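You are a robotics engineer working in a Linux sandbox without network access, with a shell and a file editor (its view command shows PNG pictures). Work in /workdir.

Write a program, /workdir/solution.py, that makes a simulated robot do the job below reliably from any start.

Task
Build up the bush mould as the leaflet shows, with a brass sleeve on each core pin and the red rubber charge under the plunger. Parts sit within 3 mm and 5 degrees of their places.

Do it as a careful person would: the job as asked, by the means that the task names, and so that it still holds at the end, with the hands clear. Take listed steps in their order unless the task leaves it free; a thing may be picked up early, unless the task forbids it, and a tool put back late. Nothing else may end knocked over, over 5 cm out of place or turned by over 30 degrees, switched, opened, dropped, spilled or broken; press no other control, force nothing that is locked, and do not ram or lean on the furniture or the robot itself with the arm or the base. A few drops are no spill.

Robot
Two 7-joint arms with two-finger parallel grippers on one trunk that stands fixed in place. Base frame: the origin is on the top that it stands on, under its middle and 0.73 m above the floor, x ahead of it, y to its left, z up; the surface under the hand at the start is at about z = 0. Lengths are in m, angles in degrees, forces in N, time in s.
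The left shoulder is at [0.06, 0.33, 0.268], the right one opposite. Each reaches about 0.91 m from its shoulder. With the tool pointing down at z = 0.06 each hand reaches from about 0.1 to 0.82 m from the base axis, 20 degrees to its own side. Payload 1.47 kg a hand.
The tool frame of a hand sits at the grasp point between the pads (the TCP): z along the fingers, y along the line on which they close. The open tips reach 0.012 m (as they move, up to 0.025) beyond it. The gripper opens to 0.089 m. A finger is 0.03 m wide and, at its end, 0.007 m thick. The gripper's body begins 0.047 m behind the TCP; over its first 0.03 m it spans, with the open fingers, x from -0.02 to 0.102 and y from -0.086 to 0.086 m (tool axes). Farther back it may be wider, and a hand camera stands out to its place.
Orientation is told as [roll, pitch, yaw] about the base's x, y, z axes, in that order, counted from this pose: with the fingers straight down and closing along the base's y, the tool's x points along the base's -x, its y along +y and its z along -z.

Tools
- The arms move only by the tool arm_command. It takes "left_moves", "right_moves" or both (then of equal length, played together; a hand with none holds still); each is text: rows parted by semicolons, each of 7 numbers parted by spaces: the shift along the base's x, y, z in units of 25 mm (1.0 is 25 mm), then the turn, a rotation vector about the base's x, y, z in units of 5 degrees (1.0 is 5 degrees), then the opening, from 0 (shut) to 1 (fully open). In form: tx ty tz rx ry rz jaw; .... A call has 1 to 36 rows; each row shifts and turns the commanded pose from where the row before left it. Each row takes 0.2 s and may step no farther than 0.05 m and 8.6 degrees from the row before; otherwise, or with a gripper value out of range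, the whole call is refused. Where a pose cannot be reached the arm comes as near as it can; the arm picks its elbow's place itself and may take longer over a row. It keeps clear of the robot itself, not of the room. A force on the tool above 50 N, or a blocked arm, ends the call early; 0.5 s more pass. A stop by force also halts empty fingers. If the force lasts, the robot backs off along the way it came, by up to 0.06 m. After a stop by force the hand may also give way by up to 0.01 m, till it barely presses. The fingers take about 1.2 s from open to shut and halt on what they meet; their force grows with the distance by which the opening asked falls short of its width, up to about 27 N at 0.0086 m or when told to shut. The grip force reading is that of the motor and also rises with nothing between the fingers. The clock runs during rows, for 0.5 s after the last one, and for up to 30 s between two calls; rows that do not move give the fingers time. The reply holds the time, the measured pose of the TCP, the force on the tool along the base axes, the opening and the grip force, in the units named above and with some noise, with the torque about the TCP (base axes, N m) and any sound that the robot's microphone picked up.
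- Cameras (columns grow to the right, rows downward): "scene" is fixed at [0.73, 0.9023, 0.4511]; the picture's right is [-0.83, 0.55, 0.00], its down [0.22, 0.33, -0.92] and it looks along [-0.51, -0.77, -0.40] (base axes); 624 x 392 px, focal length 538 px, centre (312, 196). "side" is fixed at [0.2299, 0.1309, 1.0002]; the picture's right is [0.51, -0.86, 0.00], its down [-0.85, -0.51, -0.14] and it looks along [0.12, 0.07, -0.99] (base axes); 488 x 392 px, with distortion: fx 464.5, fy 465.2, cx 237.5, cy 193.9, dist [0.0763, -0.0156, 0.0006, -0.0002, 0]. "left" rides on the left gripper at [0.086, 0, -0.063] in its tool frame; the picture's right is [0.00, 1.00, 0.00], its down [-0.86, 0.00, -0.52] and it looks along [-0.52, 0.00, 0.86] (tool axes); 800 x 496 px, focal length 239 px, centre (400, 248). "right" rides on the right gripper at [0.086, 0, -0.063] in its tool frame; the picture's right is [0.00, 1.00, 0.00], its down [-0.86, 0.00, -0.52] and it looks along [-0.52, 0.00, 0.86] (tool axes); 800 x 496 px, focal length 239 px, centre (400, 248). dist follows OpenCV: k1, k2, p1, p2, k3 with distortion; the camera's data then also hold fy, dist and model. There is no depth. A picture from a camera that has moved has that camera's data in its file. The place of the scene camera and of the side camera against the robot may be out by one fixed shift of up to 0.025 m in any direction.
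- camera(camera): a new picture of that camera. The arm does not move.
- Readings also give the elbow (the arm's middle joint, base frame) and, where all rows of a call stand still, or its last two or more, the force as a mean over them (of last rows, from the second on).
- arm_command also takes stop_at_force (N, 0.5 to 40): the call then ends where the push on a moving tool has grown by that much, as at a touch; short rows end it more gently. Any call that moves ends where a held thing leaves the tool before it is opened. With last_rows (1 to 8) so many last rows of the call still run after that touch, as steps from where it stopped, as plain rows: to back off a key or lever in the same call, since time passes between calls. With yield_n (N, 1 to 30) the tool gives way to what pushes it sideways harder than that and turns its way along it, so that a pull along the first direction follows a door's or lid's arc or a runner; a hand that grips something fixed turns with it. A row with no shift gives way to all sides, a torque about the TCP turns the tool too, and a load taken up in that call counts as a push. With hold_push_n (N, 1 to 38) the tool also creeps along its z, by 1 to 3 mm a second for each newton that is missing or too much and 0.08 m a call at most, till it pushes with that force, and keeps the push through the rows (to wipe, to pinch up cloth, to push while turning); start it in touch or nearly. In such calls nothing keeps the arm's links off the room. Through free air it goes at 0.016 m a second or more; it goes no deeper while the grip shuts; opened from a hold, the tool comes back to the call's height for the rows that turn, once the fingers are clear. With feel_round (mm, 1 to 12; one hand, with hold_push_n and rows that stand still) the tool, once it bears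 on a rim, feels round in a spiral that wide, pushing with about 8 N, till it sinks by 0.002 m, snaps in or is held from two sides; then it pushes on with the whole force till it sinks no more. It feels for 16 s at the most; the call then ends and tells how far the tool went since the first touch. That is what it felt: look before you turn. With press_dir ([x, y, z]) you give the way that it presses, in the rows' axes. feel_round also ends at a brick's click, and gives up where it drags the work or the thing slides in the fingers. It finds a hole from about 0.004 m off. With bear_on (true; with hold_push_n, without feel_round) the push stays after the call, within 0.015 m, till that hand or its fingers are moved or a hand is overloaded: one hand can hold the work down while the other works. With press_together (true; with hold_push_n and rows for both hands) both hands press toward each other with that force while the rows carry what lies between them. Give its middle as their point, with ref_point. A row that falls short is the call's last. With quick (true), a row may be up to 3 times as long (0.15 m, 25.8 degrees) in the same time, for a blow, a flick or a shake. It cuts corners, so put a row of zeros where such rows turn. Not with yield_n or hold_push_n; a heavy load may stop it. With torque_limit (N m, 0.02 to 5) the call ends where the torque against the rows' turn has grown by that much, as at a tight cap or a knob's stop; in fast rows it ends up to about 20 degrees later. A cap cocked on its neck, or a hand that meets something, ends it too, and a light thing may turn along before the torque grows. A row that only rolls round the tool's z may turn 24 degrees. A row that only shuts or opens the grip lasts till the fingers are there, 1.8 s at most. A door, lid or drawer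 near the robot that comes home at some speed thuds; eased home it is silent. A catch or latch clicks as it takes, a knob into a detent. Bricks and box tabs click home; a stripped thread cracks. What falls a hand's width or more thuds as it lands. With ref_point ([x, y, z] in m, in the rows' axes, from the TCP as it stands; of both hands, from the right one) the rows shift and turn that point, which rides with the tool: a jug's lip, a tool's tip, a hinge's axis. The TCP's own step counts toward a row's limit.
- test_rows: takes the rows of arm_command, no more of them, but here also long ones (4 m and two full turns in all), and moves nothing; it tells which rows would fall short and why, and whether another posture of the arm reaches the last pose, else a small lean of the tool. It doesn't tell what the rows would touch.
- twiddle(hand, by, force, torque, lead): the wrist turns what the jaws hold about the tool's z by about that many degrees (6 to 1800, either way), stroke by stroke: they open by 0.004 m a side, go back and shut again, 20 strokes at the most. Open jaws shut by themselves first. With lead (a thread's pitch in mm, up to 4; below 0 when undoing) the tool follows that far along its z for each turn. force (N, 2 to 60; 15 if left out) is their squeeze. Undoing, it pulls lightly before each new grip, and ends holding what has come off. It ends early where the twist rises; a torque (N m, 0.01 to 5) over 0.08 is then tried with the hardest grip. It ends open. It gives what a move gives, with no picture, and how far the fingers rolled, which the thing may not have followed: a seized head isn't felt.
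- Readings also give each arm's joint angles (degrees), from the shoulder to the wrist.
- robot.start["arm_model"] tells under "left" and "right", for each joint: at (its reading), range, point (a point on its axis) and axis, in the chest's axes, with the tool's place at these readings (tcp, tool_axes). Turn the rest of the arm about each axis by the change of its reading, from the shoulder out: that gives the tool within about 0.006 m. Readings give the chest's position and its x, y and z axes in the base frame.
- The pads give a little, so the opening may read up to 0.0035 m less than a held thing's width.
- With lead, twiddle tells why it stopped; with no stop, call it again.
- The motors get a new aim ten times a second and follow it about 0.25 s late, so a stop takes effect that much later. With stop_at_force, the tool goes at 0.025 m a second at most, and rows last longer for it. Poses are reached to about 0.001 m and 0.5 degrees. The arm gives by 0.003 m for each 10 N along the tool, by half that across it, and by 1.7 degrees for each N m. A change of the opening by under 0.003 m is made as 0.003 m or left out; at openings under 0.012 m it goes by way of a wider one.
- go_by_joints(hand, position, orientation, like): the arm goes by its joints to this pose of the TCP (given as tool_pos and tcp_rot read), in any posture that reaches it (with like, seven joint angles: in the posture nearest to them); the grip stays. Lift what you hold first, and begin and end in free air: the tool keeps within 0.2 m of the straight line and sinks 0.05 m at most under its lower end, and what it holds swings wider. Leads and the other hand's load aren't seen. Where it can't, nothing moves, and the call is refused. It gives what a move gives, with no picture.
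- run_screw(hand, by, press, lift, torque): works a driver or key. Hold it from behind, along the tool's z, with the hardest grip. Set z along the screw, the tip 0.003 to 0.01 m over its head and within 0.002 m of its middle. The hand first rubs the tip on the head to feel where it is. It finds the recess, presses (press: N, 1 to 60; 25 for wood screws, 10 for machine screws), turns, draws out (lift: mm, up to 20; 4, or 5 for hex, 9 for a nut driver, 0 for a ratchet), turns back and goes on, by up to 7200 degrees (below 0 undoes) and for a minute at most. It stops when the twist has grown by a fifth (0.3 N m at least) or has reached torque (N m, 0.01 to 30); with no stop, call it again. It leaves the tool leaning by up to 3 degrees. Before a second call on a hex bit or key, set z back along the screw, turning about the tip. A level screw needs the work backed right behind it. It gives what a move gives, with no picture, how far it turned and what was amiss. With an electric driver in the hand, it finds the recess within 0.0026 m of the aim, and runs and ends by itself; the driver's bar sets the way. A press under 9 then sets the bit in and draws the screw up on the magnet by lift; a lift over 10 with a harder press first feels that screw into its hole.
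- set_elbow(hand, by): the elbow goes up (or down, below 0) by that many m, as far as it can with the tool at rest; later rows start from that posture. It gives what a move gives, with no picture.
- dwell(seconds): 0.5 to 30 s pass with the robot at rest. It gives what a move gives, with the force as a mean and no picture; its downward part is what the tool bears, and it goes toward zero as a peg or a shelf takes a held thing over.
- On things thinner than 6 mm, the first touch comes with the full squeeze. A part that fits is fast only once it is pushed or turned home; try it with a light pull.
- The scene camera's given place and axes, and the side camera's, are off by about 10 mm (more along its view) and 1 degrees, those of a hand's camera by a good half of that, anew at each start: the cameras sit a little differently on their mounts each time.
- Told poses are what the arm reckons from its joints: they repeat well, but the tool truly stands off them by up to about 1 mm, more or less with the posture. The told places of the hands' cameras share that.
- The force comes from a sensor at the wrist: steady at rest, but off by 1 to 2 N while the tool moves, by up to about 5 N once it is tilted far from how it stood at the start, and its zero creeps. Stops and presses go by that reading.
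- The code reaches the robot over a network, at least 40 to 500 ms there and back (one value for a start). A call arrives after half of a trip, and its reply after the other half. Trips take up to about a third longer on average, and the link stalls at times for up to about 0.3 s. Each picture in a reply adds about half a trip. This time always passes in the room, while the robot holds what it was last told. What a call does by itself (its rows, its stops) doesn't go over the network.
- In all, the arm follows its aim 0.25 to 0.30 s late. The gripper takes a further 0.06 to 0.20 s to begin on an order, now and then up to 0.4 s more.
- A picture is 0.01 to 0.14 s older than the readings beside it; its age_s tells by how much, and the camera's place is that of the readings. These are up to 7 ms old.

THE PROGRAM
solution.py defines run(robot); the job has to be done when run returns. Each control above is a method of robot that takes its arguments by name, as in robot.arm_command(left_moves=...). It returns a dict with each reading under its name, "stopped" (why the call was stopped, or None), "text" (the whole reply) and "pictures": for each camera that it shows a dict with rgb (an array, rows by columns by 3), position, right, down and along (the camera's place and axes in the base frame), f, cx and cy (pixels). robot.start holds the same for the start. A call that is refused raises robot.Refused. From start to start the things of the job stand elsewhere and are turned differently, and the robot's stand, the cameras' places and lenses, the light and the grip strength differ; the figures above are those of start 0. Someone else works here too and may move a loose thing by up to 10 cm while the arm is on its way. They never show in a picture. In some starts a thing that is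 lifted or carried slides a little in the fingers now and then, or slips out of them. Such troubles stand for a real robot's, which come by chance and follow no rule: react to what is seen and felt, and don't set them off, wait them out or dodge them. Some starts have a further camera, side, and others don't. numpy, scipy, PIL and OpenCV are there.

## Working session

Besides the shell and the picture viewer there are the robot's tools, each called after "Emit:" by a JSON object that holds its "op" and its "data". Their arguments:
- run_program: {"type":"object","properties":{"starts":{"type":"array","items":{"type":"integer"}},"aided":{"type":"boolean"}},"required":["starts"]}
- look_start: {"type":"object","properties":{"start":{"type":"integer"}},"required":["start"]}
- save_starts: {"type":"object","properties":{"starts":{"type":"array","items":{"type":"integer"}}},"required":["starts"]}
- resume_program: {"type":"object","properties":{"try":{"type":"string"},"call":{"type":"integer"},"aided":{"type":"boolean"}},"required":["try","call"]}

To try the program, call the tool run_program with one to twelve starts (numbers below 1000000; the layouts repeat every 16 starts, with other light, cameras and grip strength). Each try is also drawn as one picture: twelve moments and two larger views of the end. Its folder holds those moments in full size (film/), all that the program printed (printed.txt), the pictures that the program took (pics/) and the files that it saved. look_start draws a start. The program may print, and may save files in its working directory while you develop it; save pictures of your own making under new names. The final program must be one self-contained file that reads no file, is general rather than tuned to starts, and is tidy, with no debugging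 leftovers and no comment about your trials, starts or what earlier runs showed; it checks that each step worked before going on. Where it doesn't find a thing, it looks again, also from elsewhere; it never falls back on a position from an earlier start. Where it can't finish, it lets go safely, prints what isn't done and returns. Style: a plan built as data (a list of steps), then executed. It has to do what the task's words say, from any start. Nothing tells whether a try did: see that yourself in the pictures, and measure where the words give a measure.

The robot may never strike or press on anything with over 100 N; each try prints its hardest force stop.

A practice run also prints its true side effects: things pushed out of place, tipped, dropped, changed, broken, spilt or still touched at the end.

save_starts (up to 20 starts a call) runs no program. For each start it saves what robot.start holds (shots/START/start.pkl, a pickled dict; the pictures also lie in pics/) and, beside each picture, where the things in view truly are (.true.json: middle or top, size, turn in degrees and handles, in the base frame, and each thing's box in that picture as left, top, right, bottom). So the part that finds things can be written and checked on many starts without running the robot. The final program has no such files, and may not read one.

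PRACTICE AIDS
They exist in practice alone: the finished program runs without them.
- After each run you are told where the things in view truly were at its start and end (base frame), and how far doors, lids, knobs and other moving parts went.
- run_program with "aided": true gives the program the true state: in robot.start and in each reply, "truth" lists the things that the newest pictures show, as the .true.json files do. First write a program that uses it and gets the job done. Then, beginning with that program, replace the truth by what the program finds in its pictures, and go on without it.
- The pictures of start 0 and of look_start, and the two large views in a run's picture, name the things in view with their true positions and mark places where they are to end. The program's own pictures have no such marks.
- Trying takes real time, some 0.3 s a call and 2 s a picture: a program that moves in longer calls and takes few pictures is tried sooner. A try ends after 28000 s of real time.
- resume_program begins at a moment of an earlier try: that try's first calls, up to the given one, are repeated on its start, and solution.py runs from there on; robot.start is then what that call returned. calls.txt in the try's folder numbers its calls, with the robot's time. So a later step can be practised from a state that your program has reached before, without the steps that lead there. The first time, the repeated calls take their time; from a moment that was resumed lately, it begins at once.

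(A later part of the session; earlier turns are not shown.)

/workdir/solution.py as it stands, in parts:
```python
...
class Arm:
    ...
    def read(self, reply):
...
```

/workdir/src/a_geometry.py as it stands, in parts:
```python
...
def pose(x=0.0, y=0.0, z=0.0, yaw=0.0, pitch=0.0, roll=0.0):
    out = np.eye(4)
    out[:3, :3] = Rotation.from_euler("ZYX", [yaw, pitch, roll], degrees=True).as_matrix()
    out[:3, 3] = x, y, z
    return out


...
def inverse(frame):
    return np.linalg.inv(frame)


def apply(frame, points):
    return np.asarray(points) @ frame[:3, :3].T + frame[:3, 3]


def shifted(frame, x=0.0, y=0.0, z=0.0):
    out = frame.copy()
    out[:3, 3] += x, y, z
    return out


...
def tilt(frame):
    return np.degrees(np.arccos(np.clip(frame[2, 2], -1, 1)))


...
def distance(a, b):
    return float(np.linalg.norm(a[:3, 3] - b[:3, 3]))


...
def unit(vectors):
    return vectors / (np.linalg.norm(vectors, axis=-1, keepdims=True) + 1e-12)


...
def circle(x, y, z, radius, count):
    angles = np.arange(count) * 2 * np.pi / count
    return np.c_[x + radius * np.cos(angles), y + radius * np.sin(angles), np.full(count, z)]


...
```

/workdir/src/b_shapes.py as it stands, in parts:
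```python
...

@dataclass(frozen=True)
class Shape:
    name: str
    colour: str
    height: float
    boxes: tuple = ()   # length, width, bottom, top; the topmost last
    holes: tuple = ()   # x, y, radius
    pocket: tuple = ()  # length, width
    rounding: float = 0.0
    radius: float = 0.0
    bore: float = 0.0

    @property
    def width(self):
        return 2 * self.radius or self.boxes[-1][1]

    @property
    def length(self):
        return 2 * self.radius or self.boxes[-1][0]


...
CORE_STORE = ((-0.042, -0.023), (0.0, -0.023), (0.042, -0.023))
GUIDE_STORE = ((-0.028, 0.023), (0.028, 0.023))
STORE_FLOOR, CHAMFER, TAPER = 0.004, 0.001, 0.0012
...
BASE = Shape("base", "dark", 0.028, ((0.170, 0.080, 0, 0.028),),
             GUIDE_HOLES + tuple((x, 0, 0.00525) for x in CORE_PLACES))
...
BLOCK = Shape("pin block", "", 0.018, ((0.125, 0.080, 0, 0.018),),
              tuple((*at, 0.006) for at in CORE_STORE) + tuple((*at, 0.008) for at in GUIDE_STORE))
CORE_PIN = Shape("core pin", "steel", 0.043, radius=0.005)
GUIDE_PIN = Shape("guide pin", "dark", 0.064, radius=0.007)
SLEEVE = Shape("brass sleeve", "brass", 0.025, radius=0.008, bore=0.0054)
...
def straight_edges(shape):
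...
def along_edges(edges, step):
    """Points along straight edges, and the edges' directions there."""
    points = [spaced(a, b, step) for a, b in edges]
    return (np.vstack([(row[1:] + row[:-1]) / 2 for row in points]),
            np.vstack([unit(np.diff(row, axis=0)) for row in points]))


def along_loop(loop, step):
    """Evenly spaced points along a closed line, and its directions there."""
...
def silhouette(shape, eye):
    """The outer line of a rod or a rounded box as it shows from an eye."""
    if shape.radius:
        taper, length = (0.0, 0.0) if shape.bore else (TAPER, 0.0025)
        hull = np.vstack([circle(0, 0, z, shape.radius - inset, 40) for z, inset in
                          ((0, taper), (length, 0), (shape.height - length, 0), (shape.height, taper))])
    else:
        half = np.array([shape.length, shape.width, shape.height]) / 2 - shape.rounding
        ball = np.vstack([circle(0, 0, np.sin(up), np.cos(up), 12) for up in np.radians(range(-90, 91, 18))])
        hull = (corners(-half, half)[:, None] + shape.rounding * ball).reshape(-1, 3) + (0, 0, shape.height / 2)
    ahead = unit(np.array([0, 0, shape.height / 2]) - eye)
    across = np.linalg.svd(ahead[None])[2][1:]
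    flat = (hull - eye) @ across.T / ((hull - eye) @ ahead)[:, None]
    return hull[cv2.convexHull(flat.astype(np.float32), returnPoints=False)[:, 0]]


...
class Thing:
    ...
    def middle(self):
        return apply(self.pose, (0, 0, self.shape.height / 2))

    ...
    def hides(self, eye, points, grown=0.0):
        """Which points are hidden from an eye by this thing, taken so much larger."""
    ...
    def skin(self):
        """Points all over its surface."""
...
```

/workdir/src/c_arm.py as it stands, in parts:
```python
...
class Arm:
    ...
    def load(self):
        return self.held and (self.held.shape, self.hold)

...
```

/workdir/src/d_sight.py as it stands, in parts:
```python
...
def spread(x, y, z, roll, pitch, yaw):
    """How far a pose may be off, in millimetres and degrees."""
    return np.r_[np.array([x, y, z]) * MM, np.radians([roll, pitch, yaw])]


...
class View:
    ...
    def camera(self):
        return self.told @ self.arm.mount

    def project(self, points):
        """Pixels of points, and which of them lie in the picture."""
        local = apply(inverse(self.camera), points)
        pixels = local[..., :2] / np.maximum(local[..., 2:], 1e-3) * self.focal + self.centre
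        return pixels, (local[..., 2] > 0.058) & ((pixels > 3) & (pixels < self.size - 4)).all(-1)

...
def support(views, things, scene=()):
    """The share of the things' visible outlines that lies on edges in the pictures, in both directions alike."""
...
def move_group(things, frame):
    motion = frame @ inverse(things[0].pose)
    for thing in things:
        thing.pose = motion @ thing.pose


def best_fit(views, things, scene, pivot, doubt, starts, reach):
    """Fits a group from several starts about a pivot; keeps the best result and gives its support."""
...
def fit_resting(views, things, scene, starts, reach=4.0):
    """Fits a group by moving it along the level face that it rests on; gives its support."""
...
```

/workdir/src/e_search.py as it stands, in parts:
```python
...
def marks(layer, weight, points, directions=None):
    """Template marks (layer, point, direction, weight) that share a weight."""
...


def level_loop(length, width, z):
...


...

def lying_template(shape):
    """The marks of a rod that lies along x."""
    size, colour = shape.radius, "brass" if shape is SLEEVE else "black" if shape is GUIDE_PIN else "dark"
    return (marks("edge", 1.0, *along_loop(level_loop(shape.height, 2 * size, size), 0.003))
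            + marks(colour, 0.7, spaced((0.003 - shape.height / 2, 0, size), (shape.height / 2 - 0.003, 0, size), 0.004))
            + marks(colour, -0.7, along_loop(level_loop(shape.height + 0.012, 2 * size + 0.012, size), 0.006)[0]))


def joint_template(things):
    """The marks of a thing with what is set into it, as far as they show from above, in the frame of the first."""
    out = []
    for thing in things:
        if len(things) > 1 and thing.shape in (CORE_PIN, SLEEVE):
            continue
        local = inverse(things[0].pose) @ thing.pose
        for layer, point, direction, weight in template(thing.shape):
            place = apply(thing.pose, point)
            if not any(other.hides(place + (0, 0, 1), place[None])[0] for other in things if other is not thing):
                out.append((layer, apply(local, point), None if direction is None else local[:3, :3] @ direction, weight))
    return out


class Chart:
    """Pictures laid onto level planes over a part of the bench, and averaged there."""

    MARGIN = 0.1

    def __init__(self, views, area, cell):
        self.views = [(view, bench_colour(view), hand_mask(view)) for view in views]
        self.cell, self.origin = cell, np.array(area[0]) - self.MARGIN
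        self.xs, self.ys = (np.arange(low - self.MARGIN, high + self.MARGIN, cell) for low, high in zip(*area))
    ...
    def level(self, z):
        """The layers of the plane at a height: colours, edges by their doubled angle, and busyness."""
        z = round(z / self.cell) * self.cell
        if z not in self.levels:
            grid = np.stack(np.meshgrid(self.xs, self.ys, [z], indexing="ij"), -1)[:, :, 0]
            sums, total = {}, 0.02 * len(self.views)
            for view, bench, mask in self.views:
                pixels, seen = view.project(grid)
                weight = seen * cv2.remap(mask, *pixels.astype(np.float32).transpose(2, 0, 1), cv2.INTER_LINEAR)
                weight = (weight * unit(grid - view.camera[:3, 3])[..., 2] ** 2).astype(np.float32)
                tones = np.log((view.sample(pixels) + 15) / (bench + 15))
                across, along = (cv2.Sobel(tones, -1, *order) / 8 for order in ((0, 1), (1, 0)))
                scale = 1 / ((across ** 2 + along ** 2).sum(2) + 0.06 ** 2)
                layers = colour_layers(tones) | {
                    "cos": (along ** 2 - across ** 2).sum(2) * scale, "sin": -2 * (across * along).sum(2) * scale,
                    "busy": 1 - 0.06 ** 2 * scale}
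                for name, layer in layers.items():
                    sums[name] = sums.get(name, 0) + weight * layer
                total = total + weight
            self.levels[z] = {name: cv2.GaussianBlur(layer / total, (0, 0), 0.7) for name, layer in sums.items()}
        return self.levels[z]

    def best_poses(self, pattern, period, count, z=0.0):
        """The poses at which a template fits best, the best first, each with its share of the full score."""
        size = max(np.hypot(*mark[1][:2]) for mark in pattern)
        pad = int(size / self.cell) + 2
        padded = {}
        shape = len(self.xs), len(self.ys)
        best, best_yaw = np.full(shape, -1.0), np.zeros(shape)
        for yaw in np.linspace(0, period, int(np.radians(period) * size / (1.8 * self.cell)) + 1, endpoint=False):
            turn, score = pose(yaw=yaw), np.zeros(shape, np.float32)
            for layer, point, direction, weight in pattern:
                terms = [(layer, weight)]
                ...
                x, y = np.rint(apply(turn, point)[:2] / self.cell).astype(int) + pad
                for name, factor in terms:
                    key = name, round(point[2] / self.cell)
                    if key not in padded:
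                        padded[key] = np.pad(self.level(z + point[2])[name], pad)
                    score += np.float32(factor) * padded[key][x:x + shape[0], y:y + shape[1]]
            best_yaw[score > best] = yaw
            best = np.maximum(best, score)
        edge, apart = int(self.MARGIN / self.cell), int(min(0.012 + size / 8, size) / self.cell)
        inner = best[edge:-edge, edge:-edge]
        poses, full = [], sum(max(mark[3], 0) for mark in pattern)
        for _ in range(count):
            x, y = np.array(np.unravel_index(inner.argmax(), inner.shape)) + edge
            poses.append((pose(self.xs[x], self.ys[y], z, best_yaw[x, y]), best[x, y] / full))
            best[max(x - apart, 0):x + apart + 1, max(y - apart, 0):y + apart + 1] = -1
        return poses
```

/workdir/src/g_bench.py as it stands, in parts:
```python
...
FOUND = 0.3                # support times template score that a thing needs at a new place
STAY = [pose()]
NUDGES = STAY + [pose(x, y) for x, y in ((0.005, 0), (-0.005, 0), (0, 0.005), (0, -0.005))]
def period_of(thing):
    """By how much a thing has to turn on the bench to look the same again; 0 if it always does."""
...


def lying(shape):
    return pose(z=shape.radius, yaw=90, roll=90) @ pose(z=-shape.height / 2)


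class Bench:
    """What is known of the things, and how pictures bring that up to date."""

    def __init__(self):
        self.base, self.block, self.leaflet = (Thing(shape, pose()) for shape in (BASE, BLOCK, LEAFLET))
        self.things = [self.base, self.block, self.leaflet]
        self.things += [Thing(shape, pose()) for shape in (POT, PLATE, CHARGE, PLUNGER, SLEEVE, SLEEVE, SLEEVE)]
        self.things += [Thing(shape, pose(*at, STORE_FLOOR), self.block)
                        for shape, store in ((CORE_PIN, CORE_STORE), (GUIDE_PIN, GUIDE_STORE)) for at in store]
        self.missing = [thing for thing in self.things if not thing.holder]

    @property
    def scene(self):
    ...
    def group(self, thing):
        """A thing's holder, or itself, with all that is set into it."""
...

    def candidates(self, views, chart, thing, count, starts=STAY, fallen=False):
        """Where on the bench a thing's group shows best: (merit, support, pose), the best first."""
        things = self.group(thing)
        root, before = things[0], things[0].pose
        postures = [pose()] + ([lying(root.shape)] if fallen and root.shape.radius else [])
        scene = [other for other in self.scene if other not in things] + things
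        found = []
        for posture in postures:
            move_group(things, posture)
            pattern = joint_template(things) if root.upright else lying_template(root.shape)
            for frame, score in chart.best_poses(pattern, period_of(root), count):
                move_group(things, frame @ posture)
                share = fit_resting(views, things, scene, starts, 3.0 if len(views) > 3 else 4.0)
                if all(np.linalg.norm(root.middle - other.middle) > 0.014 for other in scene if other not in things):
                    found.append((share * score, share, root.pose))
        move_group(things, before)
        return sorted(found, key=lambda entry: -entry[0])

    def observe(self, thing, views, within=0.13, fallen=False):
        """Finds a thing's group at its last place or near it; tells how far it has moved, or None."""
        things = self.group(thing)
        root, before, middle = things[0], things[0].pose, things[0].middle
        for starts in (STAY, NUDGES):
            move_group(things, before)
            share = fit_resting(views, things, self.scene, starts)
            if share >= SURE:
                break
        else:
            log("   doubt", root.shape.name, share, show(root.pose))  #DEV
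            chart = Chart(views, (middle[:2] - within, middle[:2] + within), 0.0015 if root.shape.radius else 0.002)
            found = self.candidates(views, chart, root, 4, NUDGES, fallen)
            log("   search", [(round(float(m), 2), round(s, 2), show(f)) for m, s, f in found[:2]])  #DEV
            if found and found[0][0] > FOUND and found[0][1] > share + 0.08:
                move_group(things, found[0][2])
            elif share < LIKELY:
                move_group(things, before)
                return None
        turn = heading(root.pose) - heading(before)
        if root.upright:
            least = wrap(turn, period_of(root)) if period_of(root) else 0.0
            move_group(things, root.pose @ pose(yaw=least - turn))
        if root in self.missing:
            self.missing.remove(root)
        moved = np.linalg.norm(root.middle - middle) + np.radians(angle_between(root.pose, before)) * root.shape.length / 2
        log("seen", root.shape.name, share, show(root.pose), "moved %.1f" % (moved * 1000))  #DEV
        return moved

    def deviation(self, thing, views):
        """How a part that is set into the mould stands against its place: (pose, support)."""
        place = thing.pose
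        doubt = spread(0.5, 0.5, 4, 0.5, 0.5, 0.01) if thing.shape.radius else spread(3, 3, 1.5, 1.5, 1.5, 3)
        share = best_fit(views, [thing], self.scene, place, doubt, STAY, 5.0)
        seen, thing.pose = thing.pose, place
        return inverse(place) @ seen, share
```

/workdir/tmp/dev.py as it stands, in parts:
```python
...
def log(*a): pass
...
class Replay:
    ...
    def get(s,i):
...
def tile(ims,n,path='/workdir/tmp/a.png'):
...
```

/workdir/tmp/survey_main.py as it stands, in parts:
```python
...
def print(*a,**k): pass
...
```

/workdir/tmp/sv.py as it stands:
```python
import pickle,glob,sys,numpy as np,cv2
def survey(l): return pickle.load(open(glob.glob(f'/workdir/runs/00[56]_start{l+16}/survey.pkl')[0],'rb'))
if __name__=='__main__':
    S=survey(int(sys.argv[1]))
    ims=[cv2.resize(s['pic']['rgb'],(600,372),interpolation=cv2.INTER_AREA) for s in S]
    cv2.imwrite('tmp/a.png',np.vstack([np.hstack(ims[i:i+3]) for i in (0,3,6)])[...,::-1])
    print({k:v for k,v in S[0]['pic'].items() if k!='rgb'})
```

View /workdir/start0/pics/000_side.png

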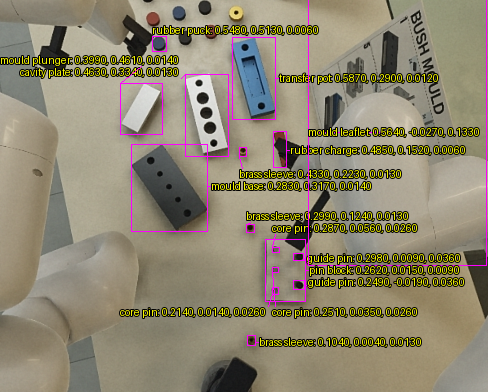

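```bash
cd /workdir && python tmp/stack.py runs/010* && grep -v "^    " runs/010_start9/log.txt | sed -n '/==== cavity plate/,$p' | cut -c1-200
```

```text
010_start12 {'cavity plate': [0.6, -0.8], 'transfer pot': [-0.2, -1.4], 'rubber charge': [-0.2, -1.4], 'plunger': [-0.2, -1.4]}
010_start13 {'cavity plate': [-0.9, -0.5], 'transfer pot': [-1.7, -1.0], 'rubber charge': [-0.7, -2.7], 'plunger': [-2.6, -1.5]}
010_start7 {'cavity plate': [0.2, 1.0], 'transfer pot': [-0.8, 1.1], 'rubber charge': [-2.7, 2.4], 'plunger': [-1.8, 1.3]}
010_start9 {'cavity plate': [0.0, 0.0], 'transfer pot': [0.1, -1.4], 'rubber charge': [-1.3, -1.6], 'plunger': [0.1, -1.4]}
==== cavity plate
grip left 0.0922905813462502 (0.0 0.0 31.3 | 0.0 0.0 0.0) 0 0.068 0
seen cavity plate 0.85 (539.6 513.7 -0.0 | 129.0 0.0 0.0) moved 0.7
seen cavity plate 0.83 (539.7 513.5 -0.0 | 129.0 0.0 0.0) moved 0.2
at pick (-0.1 0.2 0.7 | 0.1 0.1 -0.1)
seen cavity plate 0.78 (539.5 513.3 -0.0 | 129.0 0.0 0.0) moved 0.3
STOPPED stopped in row 11 (left hand): the held thing left the tool; the commanded pose is now the measured one
SETBACK the hand was stopped on its way up
seen cavity plate 0.81 (531.6 506.8 0.0 | -54.1 0.0 0.0) moved 15.4
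grip left 0.09721981540908248 (0.0 0.0 31.3 | 0.0 0.0 0.0) 180 0.068 0
seen cavity plate 0.85 (531.5 507.0 0.0 | -54.1 0.0 0.0) moved 0.2
seen cavity plate 0.81 (531.4 506.7 0.0 | -54.1 0.0 0.0) moved 0.4
at pick (0.4 0.2 1.0 | 0.0 -0.1 0.3)
seen cavity plate 0.84 (531.3 506.9 0.0 | -54.1 0.0 0.0) moved 0.2
STOPPED stopped in row 7 (left hand): the held thing left the tool; the commanded pose is now the measured one
SETBACK the hand was stopped on its way up
seen cavity plate 0.78 (530.7 506.3 -0.0 | -53.9 0.0 0.0) moved 1.0
grip left 0.0968852186765021 (0.0 0.0 31.3 | 0.0 0.0 0.0) 180 0.068 0
seen cavity plate 0.82 (530.6 506.4 -0.0 | -53.9 0.0 0.0) moved 0.1
seen cavity plate 0.82 (530.4 506.3 -0.0 | -53.9 0.0 0.0) moved 0.2
at pick (0.2 -0.2 0.2 | -0.2 0.0 0.0)
seen cavity plate 0.83 (530.2 506.4 -0.0 | -53.9 0.0 0.0) moved 0.2
hold  px 0.2 (0.78, '(1.0 0.7 -0.8 | 0.1 0.1 0.1)') (0.79, '(1.1 0.7 -0.9 | 0.1 0.1 0.1)')
   true-est [-0.0, 0.4, 0.7] tilt true 0 est 0.1
hold  px 0.1 (0.85, '(1.0 0.8 -0.7 | 0.2 0.1 0.2)') (0.86, '(1.1 0.8 -0.8 | 0.2 0.2 0.2)')
   true-est [0.4, -0.4, 0.2] tilt true 0 est 0.3
hold  px 0.1 (0.79, '(1.0 0.8 -0.7 | 0.2 0.1 0.2)') (0.8, '(1.1 0.8 -0.8 | 0.2 0.1 0.2)')
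   true-est [-0.2, -0.6, 1.0] tilt true 0 est 0.2
seen base 0.80 (494.4 259.4 0.0 | 38.7 0.0 0.0) moved 0.8
hold  px 0.1 (0.87, '(1.0 0.8 -0.7 | 0.2 0.1 0.2)') (0.88, '(1.1 0.8 -0.8 | 0.2 0.1 0.2)')
   true-est [0.1, -0.1, 0.1] tilt true 0 est 0.5
at mouth (-0.3 0.2 0.1 | -0.1 -0.3 0.2)
underside at 8 0.0287
before release (0.3 -0.6 0.7 | -180.0 0.0 -0.1)
seen base 0.81 (493.9 259.2 0.0 | 38.8 0.0 0.0) moved 0.7
placed (0.1 0.2 0.7 | -0.0 0.1 -0.0) 0.89
==== transfer pot
grip left 0.08892425027352227 (0.0 0.0 30.3 | 0.0 0.0 0.0) 180 0.068 0
seen transfer pot 0.89 (586.6 210.6 -0.0 | 42.6 0.0 0.0) moved 0.5
seen transfer pot 0.87 (586.9 210.4 0.0 | 42.6 0.0 0.0) moved 0.4
at pick (0.0 -0.1 0.5 | 0.3 0.1 -0.3)
seen transfer pot 0.86 (587.0 210.7 -0.0 | 42.6 0.0 0.0) moved 0.2
hold  px 0.0 (0.86, '(0.3 0.8 -0.1 | 0.0 -0.1 0.0)') (0.86, '(0.4 0.8 -0.1 | 0.0 -0.1 0.0)')
   true-est [-0.1, -0.6, -0.3] tilt true 0 est 0.2
hold  px 0.0 (0.86, '(0.3 0.8 -0.1 | 0.0 -0.1 0.0)') (0.86, '(0.4 0.8 -0.1 | 0.0 -0.1 0.0)')
   true-est [0.2, -0.2, 0.1] tilt true 0 est 0.2
hold  px 0.0 (0.85, '(0.4 0.8 -0.1 | -0.0 -0.2 0.0)') (0.85, '(0.4 0.8 -0.1 | -0.0 -0.2 0.0)')
   true-est [0.5, -0.6, 0.4] tilt true 0 est 0.2
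seen base 0.83 (493.5 259.3 0.0 | 38.6 0.0 0.0) moved 0.8
hold  px 0.0 (0.88, '(0.3 0.8 -0.1 | 0.0 -0.1 0.0)') (0.88, '(0.3 0.8 -0.1 | 0.0 -0.1 0.1)')
   true-est [-0.0, -0.5, -0.1] tilt true 1 est 0.3
at mouth (0.3 -0.2 0.1 | -0.0 -0.3 -0.3)
underside at 8 0.0544
before release (0.6 -0.4 0.4 | -180.0 -0.2 0.3)
seen base 0.81 (493.1 259.7 0.0 | 38.7 0.0 0.0) moved 0.7
placed (-0.3 0.1 -0.3 | 0.1 0.3 0.1) 0.90
==== rubber charge
grip left 3.92 (-8.1 0.0 34.3 | 0.0 -28.0 0.0) 180 0.036 0
seen rubber charge 0.93 (194.8 305.2 0.0 | 54.7 0.0 0.0) moved 0.7
seen rubber charge 0.95 (194.9 305.0 0.0 | 54.8 0.0 0.0) moved 0.3
at pick (0.3 -0.1 -0.1 | -0.4 -0.5 -0.3)
seen rubber charge 0.94 (195.2 305.5 0.0 | 54.7 0.0 0.0) moved 0.7
hold  px 0.7 (0.74, '(-0.2 0.5 -0.1 | -0.0 -0.0 -0.0)') (0.92, '(-1.7 0.6 1.8 | 0.2 -0.8 0.0)')
   true-est [0.7, -0.0, 0.2] tilt true 0 est 0.2
hold  px 0.5 (0.75, '(-0.2 0.2 -0.2 | 0.4 0.0 0.1)') (0.79, '(0.7 0.2 -1.4 | 0.3 0.4 0.1)')
   true-est [0.7, -0.5, -0.5] tilt true 0 est 0.5
seen base 0.82 (493.1 259.6 0.0 | 38.6 0.0 0.0) moved 0.4
hold  px 0.6 (0.74, '(-0.2 0.8 -0.1 | -0.2 -0.0 -0.1)') (0.89, '(-1.8 0.6 1.6 | 0.1 -0.4 -0.0)')
   true-est [0.8, -0.5, -0.9] tilt true 1 est 0.2
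seen base 0.79 (493.5 260.0 0.0 | 38.6 0.0 0.0) moved 0.6
at mouth (0.2 0.3 -0.2 | -0.2 -0.2 -0.2)
underside at 8 0.0755
seen base 0.72 (493.7 259.9 0.0 | 38.6 0.0 0.0) moved 0.3
before release (-0.2 0.3 15.5 | -179.7 -0.2 0.1)
seen base 0.69 (492.7 259.7 0.0 | 38.5 0.0 0.0) moved 1.2
placed (-0.9 1.0 -0.6 | 0.2 -0.1 -0.1) 0.92
==== plunger
grip left 0.10 (0.0 0.0 38.0 | 0.0 0.0 0.0) 0 0.056 0
seen plunger 0.70 (392.3 451.6 0.0 | 121.3 0.0 0.0) moved 1.4
seen plunger 0.72 (392.0 451.7 0.0 | 121.8 0.0 0.0) moved 0.7
at pick (-0.0 -0.5 0.7 | 0.2 0.0 0.1)
   doubt plunger 0.65 (392.3 452.0 0.0 | 121.7 0.0 0.0)
   search [(0.37, 0.65, '(392.3 452.0 0.0 | 121.7 0.0 0.0)'), (0.09, 0.2, '(380.9 468.6 -0.0 | 122.1 0.0 0.0)')]
seen plunger 0.65 (392.3 452.0 0.0 | 121.7 0.0 0.0) moved 0.4
hold  px 0.5 (0.67, '(0.4 0.3 0.2 | 0.4 -0.1 0.0)') (0.74, '(0.9 0.3 -0.1 | 0.4 -0.0 0.1)')
   true-est [1.7, -0.1, -0.4] tilt true 0 est 0.1
elbow
hold  px 0.1 (0.68, '(0.1 0.8 0.2 | -0.0 0.1 -0.0)') (0.68, '(0.0 0.8 0.3 | -0.0 0.1 0.0)')
   true-est [1.6, -1.2, -0.6] tilt true 0 est 0.3
hold  px 0.3 (0.68, '(0.1 0.7 0.2 | -0.1 0.1 -0.0)') (0.69, '(-0.3 0.6 0.7 | -0.2 -0.2 -0.0)')
   true-est [1.6, -0.5, -0.3] tilt true 0 est 0.1
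seen base 0.74 (493.0 259.9 0.0 | 38.6 0.0 0.0) moved 0.5
hold  px 0.2 (0.77, '(0.1 0.9 0.1 | 0.1 0.1 0.0)') (0.76, '(0.4 0.9 -0.1 | 0.1 0.4 0.1)')
   true-est [1.8, -1.0, -0.1] tilt true 0 est 0.6
at mouth (0.0 -0.1 -0.0 | 0.0 -0.2 0.1)
underside at 8 0.0708
before release (0.1 -0.7 -0.2 | 180.0 -0.1 -0.0)
seen base 0.72 (492.7 260.1 0.0 | 38.7 0.0 0.0) moved 0.5
placed (0.1 0.1 -0.8 | 0.0 0.1 -0.1) 0.93
```

```bash
cd /workdir && python - <<'E'
import json,glob
f=sorted(glob.glob('shots/0/pics/*.true.json'))
print(f)
d=json.load(open(f[-1]))
print({k:v for k,v in d.items() if k!='things'})
for t in d['things'][:6]: print(t)
E
cat runs/010_start9/printed.txt | tail -30 | cut -c1-400
```

```text
['shots/0/pics/000_left.true.json', 'shots/0/pics/000_right.true.json', 'shots/0/pics/000_scene.true.json', 'shots/0/pics/000_side.true.json']
{'time_s': 0.0}
{'name': 'mould base', 'centre': [0.283, 0.317, 0.014], 'size': [0.17, 0.08, 0.028], 'yaw': 66.0, 'tilt': 0, 'foot_top_z': [0.0, 0.028], 'box': [131, 144, 207, 231]}
{'name': 'core pin', 'centre': [0.287, 0.056, 0.026], 'size': [0.01, 0.01, 0.043], 'yaw': 120.0, 'tilt': 0, 'foot_top_z': [0.004, 0.047], 'box': [272, 247, 279, 252]}
{'name': 'core pin', 'centre': [0.251, 0.035, 0.026], 'size': [0.01, 0.01, 0.043], 'yaw': 120.0, 'tilt': 0, 'foot_top_z': [0.004, 0.047], 'box': [272, 267, 278, 272]}
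{'name': 'core pin', 'centre': [0.214, 0.014, 0.026], 'size': [0.01, 0.01, 0.043], 'yaw': 120.0, 'tilt': 0, 'foot_top_z': [0.004, 0.047], 'box': [272, 287, 278, 294]}
{'name': 'guide pin', 'centre': [0.298, 0.009, 0.036], 'size': [0.014, 0.014, 0.064], 'yaw': 120.0, 'tilt': 0, 'foot_top_z': [0.004, 0.068], 'box': [293, 253, 303, 260]}
{'name': 'guide pin', 'centre': [0.249, -0.019, 0.036], 'size': [0.014, 0.014, 0.064], 'yaw': 120.0, 'tilt': 0, 'foot_top_z': [0.004, 0.068], 'box': [293, 280, 304, 289]}
guide pin 2: the hand was stopped on its way up
cavity plate: the hand was stopped on its way up
cavity plate: the hand was stopped on its way up
```

```bash
cd /workdir && cat > tmp/drops.py <<'E'
exec(open('/workdir/tmp/dev.py').read())
import re
def drops(run):
    R=Replay(run);out=[]
    for l in open(R.dir+'/log.txt'):
        m=re.match(r'DROP (.*) (\d+) (\S+) (\S+)$',l.strip())
        if m: out.append((m[1],int(m[2]),float(m[3]),float(m[4])))
    return R,out
TN={'plunger':'mould plunger'}
if __name__=='__main__':
  for run in ('011_start2','011_start4','011_start6'):
    R,D=drops(run);prev=set()
    for n,i,x,y in D:
        seen={}
        for k in range(i,min(i+3,len(R.meta))):
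            for t in R.meta[k]['truth']:
                if t['name']==TN.get(n,n): seen[tuple(t['centre'])]=t
        known=[p for nn,p,h,hd in R.meta[i]['scene'] if nn==n]
        new=[t for c,t in seen.items() if all(np.linalg.norm(np.array(c[:2])-p[:2,3])>0.004 for p in known)]
        print(run[4:],n,i,(x,y),[(t['centre'],t['yaw'],t['tilt']) for t in new])
E
python tmp/drops.py; sed -n '/^def run/,$p' runs/011_start2/solution.py | tail -50
```

```text
start2 core pin 18 (0.3708, 0.1574) [([0.369, 0.159, 0.04], 143.0, 0)]
start2 guide pin 25 (0.2827, 0.3335) [([0.279, 0.224, 0.007], -3.0, 90)]
start2 brass sleeve 32 (0.3031, 0.2391) [([0.155, 0.29, 0.007], 12.0, 90)]
start2 core pin 39 (0.2792, 0.3365) [([0.369, 0.159, 0.04], 143.0, 0), ([0.277, 0.337, 0.05], 139.0, 0)]
start2 brass sleeve 46 (0.264, 0.3267) [([0.155, 0.29, 0.007], 12.0, 90), ([0.233, 0.405, 0.035], -170.0, 90)]
start2 guide pin 53 (0.3439, 0.0851) [([0.279, 0.224, 0.007], -3.0, 90), ([-0.081, 0.219, 0.007], -19.0, 90)]
start2 core pin 60 (0.3223, 0.1211) [([0.369, 0.159, 0.04], 143.0, 0), ([0.277, 0.337, 0.05], 139.0, 0), ([0.322, 0.124, 0.04], 141.0, 0)]
start2 brass sleeve 67 (0.2853, 0.3322) [([0.371, 0.454, 0.007], 147.0, 90), ([0.155, 0.29, 0.007], 12.0, 90), ([0.233, 0.405, 0.035], -170.0, 90)]
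start2 rubber charge 74 (0.3124, 0.3666) [([0.317, 0.375, 0.029], 12.0, 40)]
start2 plunger 81 (0.3462, 0.4578) [([0.352, 0.433, 0.018], -74.0, 66)]
start2 transfer pot 88 (0.4528, 0.3105) [([0.443, 0.307, 0.012], 93.0, 0)]
start4 core pin 18 (0.2942, 0.1959) [([0.268, 0.209, 0.005], 55.0, 90)]
start4 guide pin 24 (0.3652, 0.1245) [([0.361, 0.129, 0.036], 134.0, 0)]
start4 brass sleeve 31 (0.2643, 0.2781) [([0.33, 0.58, 0.007], 49.0, 90)]
start4 core pin 38 (0.3196, 0.2149) [([0.33, 0.199, 0.005], 126.0, 90), ([0.268, 0.209, 0.005], 55.0, 90)]
start4 brass sleeve 45 (0.2759, 0.2982) [([0.275, 0.297, 0.041], -158.0, 0), ([0.33, 0.58, 0.007], 49.0, 90)]
start4 guide pin 52 (0.4111, 0.1581) [([0.41, 0.15, 0.05], 112.0, 0), ([0.361, 0.128, 0.036], 134.0, 0)]
start4 core pin 59 (0.2572, 0.2662) [([0.254, 0.286, 0.033], -178.0, 90), ([0.33, 0.199, 0.005], 126.0, 90), ([0.268, 0.209, 0.005], 55.0, 90)]
start4 brass sleeve 66 (0.2827, 0.2818) [([0.275, 0.299, 0.041], -158.0, 0), ([0.283, 0.276, 0.041], -5.0, 0), ([0.33, 0.58, 0.007], 49.0, 90)]
start4 rubber charge 73 (0.5283, 0.1803) [([0.525, 0.165, 0.006], -162.0, 0)]
start4 plunger 80 (0.5006, 0.5849) [([0.516, 0.575, 0.018], -175.0, 66)]
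start4 transfer pot 87 (0.2835, 0.2746) [([0.282, 0.277, 0.065], 47.0, 0)]
start6 core pin 18 (0.5646, 0.0509) [([0.567, 0.05, 0.05], 121.0, 0)]
start6 guide pin 25 (0.4098, 0.0317) [([0.41, 0.027, 0.05], 81.0, 0)]
start6 brass sleeve 32 (0.5843, -0.091) [([0.689, -0.094, 0.007], 94.0, 90)]
start6 core pin 39 (0.4553, 0.0691) [([0.567, 0.05, 0.05], 121.0, 0), ([0.526, -0.002, 0.005], -23.0, 90)]
start6 brass sleeve 46 (0.5223, -0.0089) [([0.689, -0.094, 0.007], 94.0, 90), ([0.516, -0.02, 0.007], -119.0, 90)]
start6 guide pin 53 (0.5537, 0.0465) [([0.41, 0.028, 0.05], 81.0, 0), ([0.508, 0.129, 0.007], 62.0, 90)]
start6 core pin 60 (0.3346, 0.0572) [([0.584, 0.066, 0.033], 131.0, 90), ([0.446, 0.03, 0.005], -19.0, 90), ([0.336, 0.055, 0.04], 82.0, 0)]
start6 brass sleeve 67 (0.3353, 0.1432) [([0.689, -0.094, 0.007], 94.0, 90), ([0.516, -0.02, 0.007], -119.0, 90), ([0.295, 0.096, 0.007], -33.0, 90)]
start6 rubber charge 74 (0.6618, 0.1817) [([0.658, 0.173, 0.006], -88.0, 0)]
start6 plunger 81 (0.5766, 0.2566) [([0.588, 0.257, 0.014], 25.0, 0)]
    def __getattr__(self, name):
        return getattr(self.robot, name)

    def camera(self, **args):
        reply = self.robot.camera(**args)
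        LOG["truth"] = reply.get("truth")
        return reply


real_run = run


def run(robot):
    try:
        real_run(Spy(robot))
    except Exception:
        log(traceback.format_exc())
        print(traceback.format_exc()[-300:])


def real_run(robot):
    job = Job(robot); start_log(job)
    hands, bench = job.hands, job.bench
    hands.unfold(); hands.survey()
    rng = np.random.default_rng(int(abs(bench.base.pose[0, 3]) * 1e5))
    for index in (0, 6, 3, 1, 4, 7, 2, 5, 10, 11, 9):
        step = PLAN[index]
        try:
            hands.rise()
            thing, grip = job.choose(step)
            try:
                job.take(thing, grip)
            except Setback as s:
                log("SETBACK", s)
                if not hands.arm.held: continue
            arm = hands.arm
            if arm.grips:
                share = rng.choice([0, 0, 0.4, 0.9])
                goal = shifted(arm.tool, *(share * (bench.base.pose - arm.tool)[:2, 3] + rng.normal(0, 0.006, 2)))
                goal[:3, :3] = (pose(pitch=rng.normal(0, 5), roll=rng.normal(0, 5)) @ goal)[:3, :3]
                arm.straight(goal)
            arm.release()
            arm.follow([arm.tool] * 10)
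            thing.pose = pose(*arm.tool[:2, 3], 0, heading(arm.tool)); bench.lose(thing)
            log("DROP", thing.shape.name, len(LOG["views"]), *arm.tool[:2, 3].round(4).astype(str))
            hands.rise()
            hands.views_of((*thing.middle[:2], 0.02), FROM_THREE_SIDES)
        except Setback as s:
            log("SETBACK", s)
    hands.tour()
```

```bash
cd /workdir && cat > tmp/t30.py <<'E'
exec(open('/workdir/tmp/drops.py').read().split("if __name__")[0])
cases=[('011_start2',18,(0.369, 0.159, 0.04)),('011_start2',39,(0.277, 0.337, 0.05)),('011_start2',46,(0.233, 0.405, 0.035)),('011_start2',81,(0.352, 0.433, 0.018)),
('011_start4',18,(0.268, 0.209, 0.005)),('011_start4',59,(0.254, 0.286, 0.033)),('011_start6',25,(0.41, 0.027, 0.05)),('011_start6',39,(0.526, -0.002, 0.005))]
ims=[]
for run,i,c in cases:
    R=Replay(run)
    for k in range(3):
        v,sc,h=R.get(i+k);p=v.project(np.array([c]))[0][0].astype(int)
        im=cv2.copyMakeBorder(v.rgb,200,200,200,200,0)[p[1]+150:p[1]+250,p[0]+150:p[0]+250]
        ims.append(cv2.resize(im,None,fx=2.2,fy=2.2,interpolation=cv2.INTER_CUBIC))
tile(ims,6)
E
python tmp/t30.py
```

```text
(no output)
```

View /workdir/tmp/a.png

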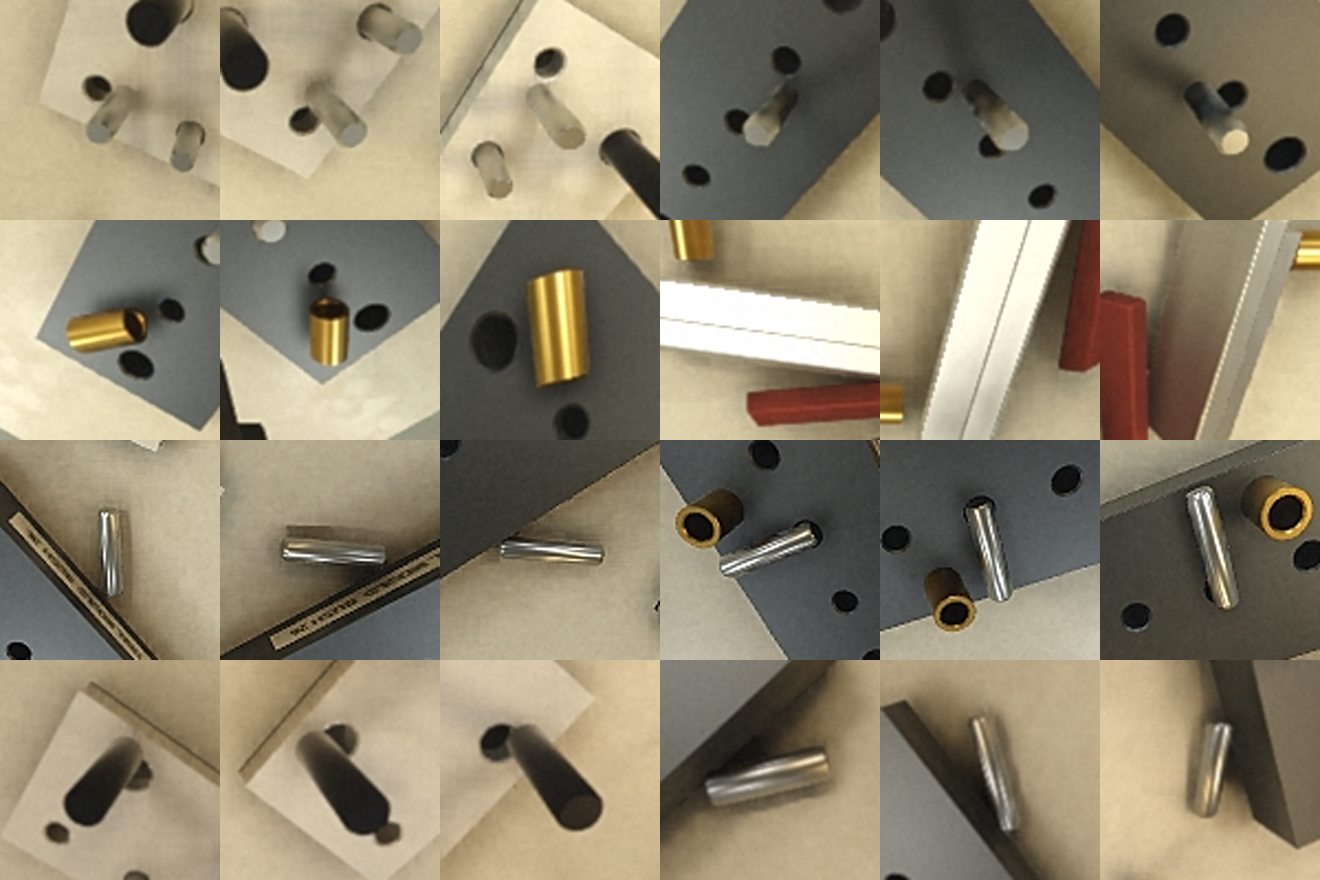

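```bash
cd /workdir && cp -r src src_v3 && python - <<'E'
import re
p='src/e_search.py';s=open(p).read()
s=s.replace('''    if shape.radius:
        out = []
        for z in top * np.array([0.35, 0.6, 0.85]):
            out += marks(shape.colour if shape.bore else "black", 0.3, circle(0, 0, z, shape.radius / 2, 4))
            out += marks(shape.colour if shape.bore else "black", -0.3, circle(0, 0, z, shape.radius + 0.007, 8))
        return out + (marks("black", 0.3, np.array([(0, 0, top)])) if shape.bore else [])
''','''    if shape is SLEEVE:
        out = marks("black", 0.3, np.array([(0, 0, top)]))
        for z in top * np.array([0.35, 0.6, 0.85]):
            out += marks(shape.colour, 0.3, circle(0, 0, z, shape.radius / 2, 4))
            out += marks(shape.colour, -0.3, circle(0, 0, z, shape.radius + 0.007, 8))
        return out
    if shape.radius:
        return (marks(shape.name, 1.0, np.outer([0.15, 0.4, 0.65, 0.9], (0, 0, top)))
                + marks("edge", 0.5, *along_loop(circle(0, 0, top, shape.radius - TAPER / 2, 24), 0.003)))
''')
s=s[:s.index('def lying_template')]+'''def fallen_template(shape):
    """The marks of a thing that lies on its side, along x."""
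    if not shape.radius:
        thing, above = Thing(shape, on_side(shape)), np.array([0, 0, 1.0])
        points, directions = along_edges([apply(thing.pose, edge) for edge in straight_edges(shape)], 0.006)
        seen = ~thing.hides(above, points) & (np.abs(directions[:, 2]) < 0.5) & (points[:, 2] > 0.008)
        return marks("edge", 1.0, points[seen], directions[seen])
    length, size = shape.height, shape.radius
    ends = level_loop(length, 2 * size, size)
    axis = along_edges([((-length / 2, 0, size), (length / 2, 0, size))], 0.004)
    around = along_loop(level_loop(length + 0.012, 2 * size + 0.012, size), 0.006)[0]
    colour = {SLEEVE: "brass", GUIDE_PIN: "black", CORE_PIN: "busy"}[shape]
    return (marks("edge", 0.7, *along_edges([ends[:2], ends[2:]], 0.004))
            + marks("edge", 0.5, *along_edges([ends[1:3], ends[::3]], 0.003))
            + marks(colour, 0.6, axis[0]) + marks(colour, -0.4, around))


'''+s[s.index('def joint_template'):]
s=s.replace('''        """The layers of the plane at a height: colours, edges by their doubled angle, and busyness."""''','''        """The layers of the plane at a height: colours, edges by their doubled angle, busyness and pins."""''')
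s=s.replace('''                for name, layer in layers.items():
''','''                for pin in (CORE_PIN, GUIDE_PIN):
                    layers[pin.name] = flanks(layers, (grid - view.camera[:3, 3])[..., :2], pin.radius / self.cell)
                for name, layer in layers.items():
''')
s=s.replace('''class Chart:''','''def flanks(layers, rays, radius):
    """How much each cell lies between two edges that run away from the camera, as an upright rod's do."""
    x, y = unit(rays).astype(np.float32).transpose(2, 0, 1)
    along_ray = layers["cos"] * (x * x - y * y) + layers["sin"] * 2 * x * y
    rows, columns = np.indices(x.shape, np.float32)
    return np.minimum(*(cv2.remap(along_ray, columns + side * x, rows - side * y, cv2.INTER_LINEAR)
                        for side in (radius, -radius)))


class Chart:''')
s=s.replace('''    def best_poses(self, pattern, period, count, z=0.0):
        """The poses at which a template fits best, the best first, each with its share of the full score."""
''','''    def best_poses(self, pattern, period, count, on=None):
        """The poses on the bench, or on a thing, at which a template fits best, with their shares of the full score."""
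        z = on.top if on else 0.0
''')
s=s.replace('''        edge, apart = int(''','''        if on:
            grid = np.stack(np.meshgrid(self.xs, self.ys, [z], indexing="ij"), -1)[:, :, 0]
            best[(np.abs(apply(inverse(on.pose), grid)[..., :2]) > (on.shape.length / 2, on.shape.width / 2)).any(2)] = -1
        edge, apart = int(''')
s=s.replace('''            poses.append((pose(self.xs[x], self.ys[y], z, best_yaw[x, y]), best[x, y] / full))
''','''            if best[x, y] > 0:
                poses.append((pose(self.xs[x], self.ys[y], z, best_yaw[x, y]), best[x, y] / full))
''')
open(p,'w').write(s)

p='src/b_shapes.py';s=open(p).read()
s=s.replace('''    @property
    def upright(self):''','''    @property
    def top(self):
        return self.skin()[:, 2].max()

    @property
    def upright(self):''')
s=s.rstrip('\n')+'''


def on_side(shape):
    """The pose of a thing that has fallen over and lies along x, with its middle over the origin."""
    if shape.radius:
        turn = pose(pitch=90)
    else:
        foot, head = shape.boxes[0], shape.boxes[-1]
        turn = pose(roll=np.degrees(np.arctan2(head[2] or 1, (head[1] - foot[1]) / 2)))
    thing = Thing(shape, turn)
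    return shifted(turn, *-thing.middle[:2], -thing.skin()[:, 2].min())


'''
open(p,'w').write(s)

p='src/g_bench.py';s=open(p).read()
s=s[:s.index('def lying(')]+s[s.index('class Bench'):]
a=s.index('    def candidates');b=s.index('    def observe')
s=s[:a]+'''    def sockets(self, shape):
        """The empty places in the block and in the mould that would take a part: (pose, holder)."""
        store = {CORE_PIN: CORE_STORE, GUIDE_PIN: GUIDE_STORE}.get(shape, ())
        places = [(self.block.pose @ pose(*at, STORE_FLOOR), self.block) for at in store]
        places += [(place, self.base) for place in self.open_places]
        taken = [thing.pose for thing in self.scene if thing.holder and thing.shape is shape]
        return [place for place in places if all(distance(place[0], other) > 0.005 for other in taken)]

    def candidates(self, views, chart, thing, count, starts=STAY, fallen=False):
        """Where a thing's group shows best, the best first; a fallen part may lie over, or on or in another thing."""
        things = self.group(thing)
        root, before, shape = things[0], things[0].pose, things[0].shape
        others = [other for other in self.scene if other not in things]
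        postures, stands, guesses = [pose()], [None], []
        if fallen:
            postures += [on_side(shape)]
            stands += [other for other in others if other.shape.boxes and other.upright]
            guesses += [(frame, SOCKET_SCORE, holder) for frame, holder in self.sockets(shape)]
        for posture in postures:
            move_group(things, posture)
            pattern = joint_template(things) if root.upright else fallen_template(shape)
            for stand in stands:
                guesses += [(frame @ posture, score, None) for frame, score in
                            chart.best_poses(pattern, period_of(root), 2 if stand else count, stand)]
        found = []
        for frame, score, holder in guesses:
            move_group(things, frame)
            if holder:
                found.append(Sighting(frame, holder, self.measure(root, views), score))
            elif score > FAINT:
                share = fit_resting(views, things, others + things, starts, 3.0 if len(views) > 3 else 4.0)
                if all(np.linalg.norm(root.middle - other.middle) > 0.009 for other in others):
                    found.append(Sighting(root.pose, None, share, score))
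        move_group(things, before)
        return sorted(found, key=lambda sighting: -sighting.merit)

'''+s[b:]
s=s.replace('''class Bench:''','''@dataclass
class Sighting:
    pose: np.ndarray
    holder: object
    support: float
    score: float

    @property
    def merit(self):
        return self.support * self.score


class Bench:''')
s=s.replace('''STAY = [pose()]''','''FAINT, SOCKET_SCORE = 0.2, 0.6
STAY = [pose()]''')
s=s.replace('''        self.missing = [thing for thing in self.things if not thing.holder]
''','''        self.missing = [thing for thing in self.things if not thing.holder]
        self.open_places = []
''')
a=s.index('    def deviation')
s=s[:a]+'''    def measure(self, thing, views):
        """Fits a part that is set into something to where it truly stands; gives its support."""
        doubt = spread(0.5, 0.5, 4, 0.5, 0.5, 0.01) if thing.shape.radius else spread(3, 3, 1.5, 1.5, 1.5, 3)
        return best_fit(views, [thing], self.scene, thing.pose, doubt, STAY, 5.0)


'''
open(p,'w').write(s)
E
cat > tmp/t31.py <<'E'
exec(open('/workdir/tmp/drops.py').read().split("if __name__")[0])
def bench_of(sc,shape):
    b=Bench();b.things=list(sc);b.missing=[]
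    b.base=next(t for t in sc if t.shape is BASE);b.block=next(t for t in sc if t.shape is BLOCK)
    th=Thing(shape,pose());b.things.append(th);b.missing=[th];return b,th
def true_thing(t,shape):
    if t['tilt']<10: return Thing(shape,pose(*t['centre'][:2],t['centre'][2]-shape.height/2,t['yaw']))
    return Thing(shape,shifted(pose(*t['centre'][:2],0,t['yaw'])@on_side(shape),z=t['centre'][2]-Thing(shape,on_side(shape)).middle[2]))
def cases():
  for run in ('011_start2','011_start4','011_start6'):
    R,D=drops(run);old=[]
    for n,i,x,y in D:
        seen={}
        for k in range(i,min(i+3,len(R.meta))):
            for t in R.meta[k]['truth']:
                if t['name']==TN.get(n,n): seen[tuple(t['centre'])]=t
        known=[p for nn,p,h,hd in R.meta[i]['scene'] if nn==n]
        new=[t for c,t in seen.items() if all(np.linalg.norm(np.array(c[:2])-p[:2,3])>0.004 for p in known) and all(np.linalg.norm(o.middle-c)>0.004 for o in old)]
        V=[R.get(i+k) for k in range(3)]
        tt=true_thing(new[0],SH[n]) if new else None
        yield run,i,n,(x,y),[v[0] for v in V],V[0][1],list(old),tt
        if tt: old.append(tt)
if __name__=='__main__':
  for run,i,n,(x,y),views,sc,old,tt in cases():
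    if len(sys.argv)>1 and sys.argv[1] not in n: continue
    b,th=bench_of(sc+old,SH[n]);t0=time.time()
    ch=Chart(views,((x-.2,y-.2),(x+.2,y+.2)),0.0015 if th.shape.radius else 0.002)
    F=b.candidates(views,ch,th,4,NUDGES,True)
    def d(f): return '%.0f%s%s(%.2f*%.2f)'%(np.linalg.norm(Thing(th.shape,f.pose).middle-tt.middle)*1000 if tt else -1,'u' if tilt(f.pose)<20 else 'l','S' if f.holder else '',f.support,f.score)
    print(run[9:],i,n[:7],tt and ('u' if tt.upright else 'l',int(tt.middle[2]*1000),int(np.hypot(tt.middle[0]-x,tt.middle[1]-y)*1000)),*[d(f) for f in F[:3]],'%.0fs'%(time.time()-t0),flush=True)
E
python tmp/t31.py
```

```text
2 18 core pi ('u', 40, 2) 78u(0.47*0.42) 156l(0.49*0.39) 213u(0.38*0.41) 10s
2 25 guide p ('l', 6, 109) 1l(0.77*0.75) 310l(0.46*0.38) 25l(0.44*0.38) 11s
2 32 brass s ('l', 6, 156) 1l(0.59*0.63) 8u(0.34*0.64) 377l(0.34*0.49) 6s
2 39 core pi ('u', 50, 2) 113l(0.60*0.44) 1u(0.61*0.34) 209l(0.59*0.33) 9s
2 46 brass s ('l', 35, 84) 2l(0.73*0.59) 7u(0.46*0.59) 133u(0.34*0.57) 7s
2 53 guide p ('l', 7, 445) 625l(0.46*0.38) 599l(0.42*0.35) 523u(0.37*0.28) 10s
2 60 core pi ('u', 40, 2) 1u(0.74*0.59) 1u(0.74*0.40) 103l(0.58*0.41) 9s
2 67 brass s ('l', 6, 148) 3l(0.56*0.51) 261u(0.33*0.53) 8u(0.34*0.48) 7s
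2 74 rubber  ('l', 28, 9) 26u(0.44*0.53) 200l(0.39*0.58) 210l(0.39*0.54) 5s
2 81 plunger ('l', 17, 25) 183u(0.25*0.51) 66l(0.24*0.42) 133l(0.24*0.41) 9s
2 88 transfe ('u', 12, 10) 1u(0.84*0.86) 29u(0.32*0.53) 22u(0.28*0.55) 11s
4 18 core pi ('l', 5, 29) 0l(0.67*0.40) 144u(0.38*0.45) 79l(0.47*0.36) 9s
4 24 guide p ('u', 36, 6) 2uS(0.76*0.60) 4u(0.67*0.68) 4u(0.67*0.38) 11s
4 31 brass s ('l', 6, 308) 127l(0.54*0.38) 142u(0.42*0.45) 256l(0.44*0.25) 7s
4 38 core pi ('l', 4, 18) 4l(0.67*0.41) 90u(0.44*0.40) 130l(0.39*0.39) 9s
4 45 brass s ('u', 41, 1) 1u(0.83*0.59) 32u(0.39*0.40) 6l(0.42*0.36) 7s
4 52 guide p ('u', 50, 8) 0u(0.79*0.68) 56uS(0.75*0.60) 17uS(0.52*0.60) 12s
4 59 core pi ('l', 33, 20) 3l(0.60*0.45) 150l(0.45*0.40) 147uS(0.27*0.60) 9s
4 66 brass s ('u', 41, 5) 1u(0.83*0.50) 175l(0.45*0.25) 50u(0.33*0.31) 7s
4 73 rubber  ('u', 6, 15) 1u(0.94*0.78) 82l(0.54*0.65) 103l(0.53*0.61) 6s
4 80 plunger ('l', 18, 18) 0l(0.59*0.52) 6u(0.34*0.56) 10u(0.32*0.51) 8s
4 87 transfe ('u', 65, 2) 42l(0.32*0.41) 252l(0.31*0.39) 50l(0.31*0.36) 12s
6 18 core pi ('u', 50, 2) 103l(0.57*0.39) 2u(0.67*0.30) 139u(0.53*0.37) 10s
6 25 guide p ('u', 50, 4) 2u(0.77*0.63) 143l(0.43*0.51) 22u(0.43*0.47) 11s
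6 32 brass s ('l', 6, 104) 2l(0.77*0.57) 13u(0.33*0.46) 81l(0.47*0.29) 8s
6 39 core pi ('l', 5, 100) 6l(0.60*0.42) 127u(0.41*0.57) 195l(0.52*0.36) 10s
6 46 brass s ('l', 6, 12) 2l(0.71*0.63) 8u(0.40*0.61) 116u(0.35*0.24) 8s
6 53 guide p ('l', 7, 94) 2l(0.74*0.68) 300l(0.55*0.42) 210l(0.39*0.46) 13s
6 60 core pi ('l', 33, 249) 181u(0.58*0.59) 248u(0.67*0.44) 176l(0.46*0.38) 9s
6 67 brass s ('l', 6, 62) 2l(0.81*0.64) 8u(0.37*0.70) 198l(0.50*0.29) 7s
6 74 rubber  ('u', 6, 9) 2u(0.93*0.84) 149l(0.72*0.62) 208l(0.53*0.57) 6s
6 81 plunger ('u', 14, 11) 2u(0.64*0.73) 220l(0.37*0.46) 236l(0.33*0.50) 12s
```

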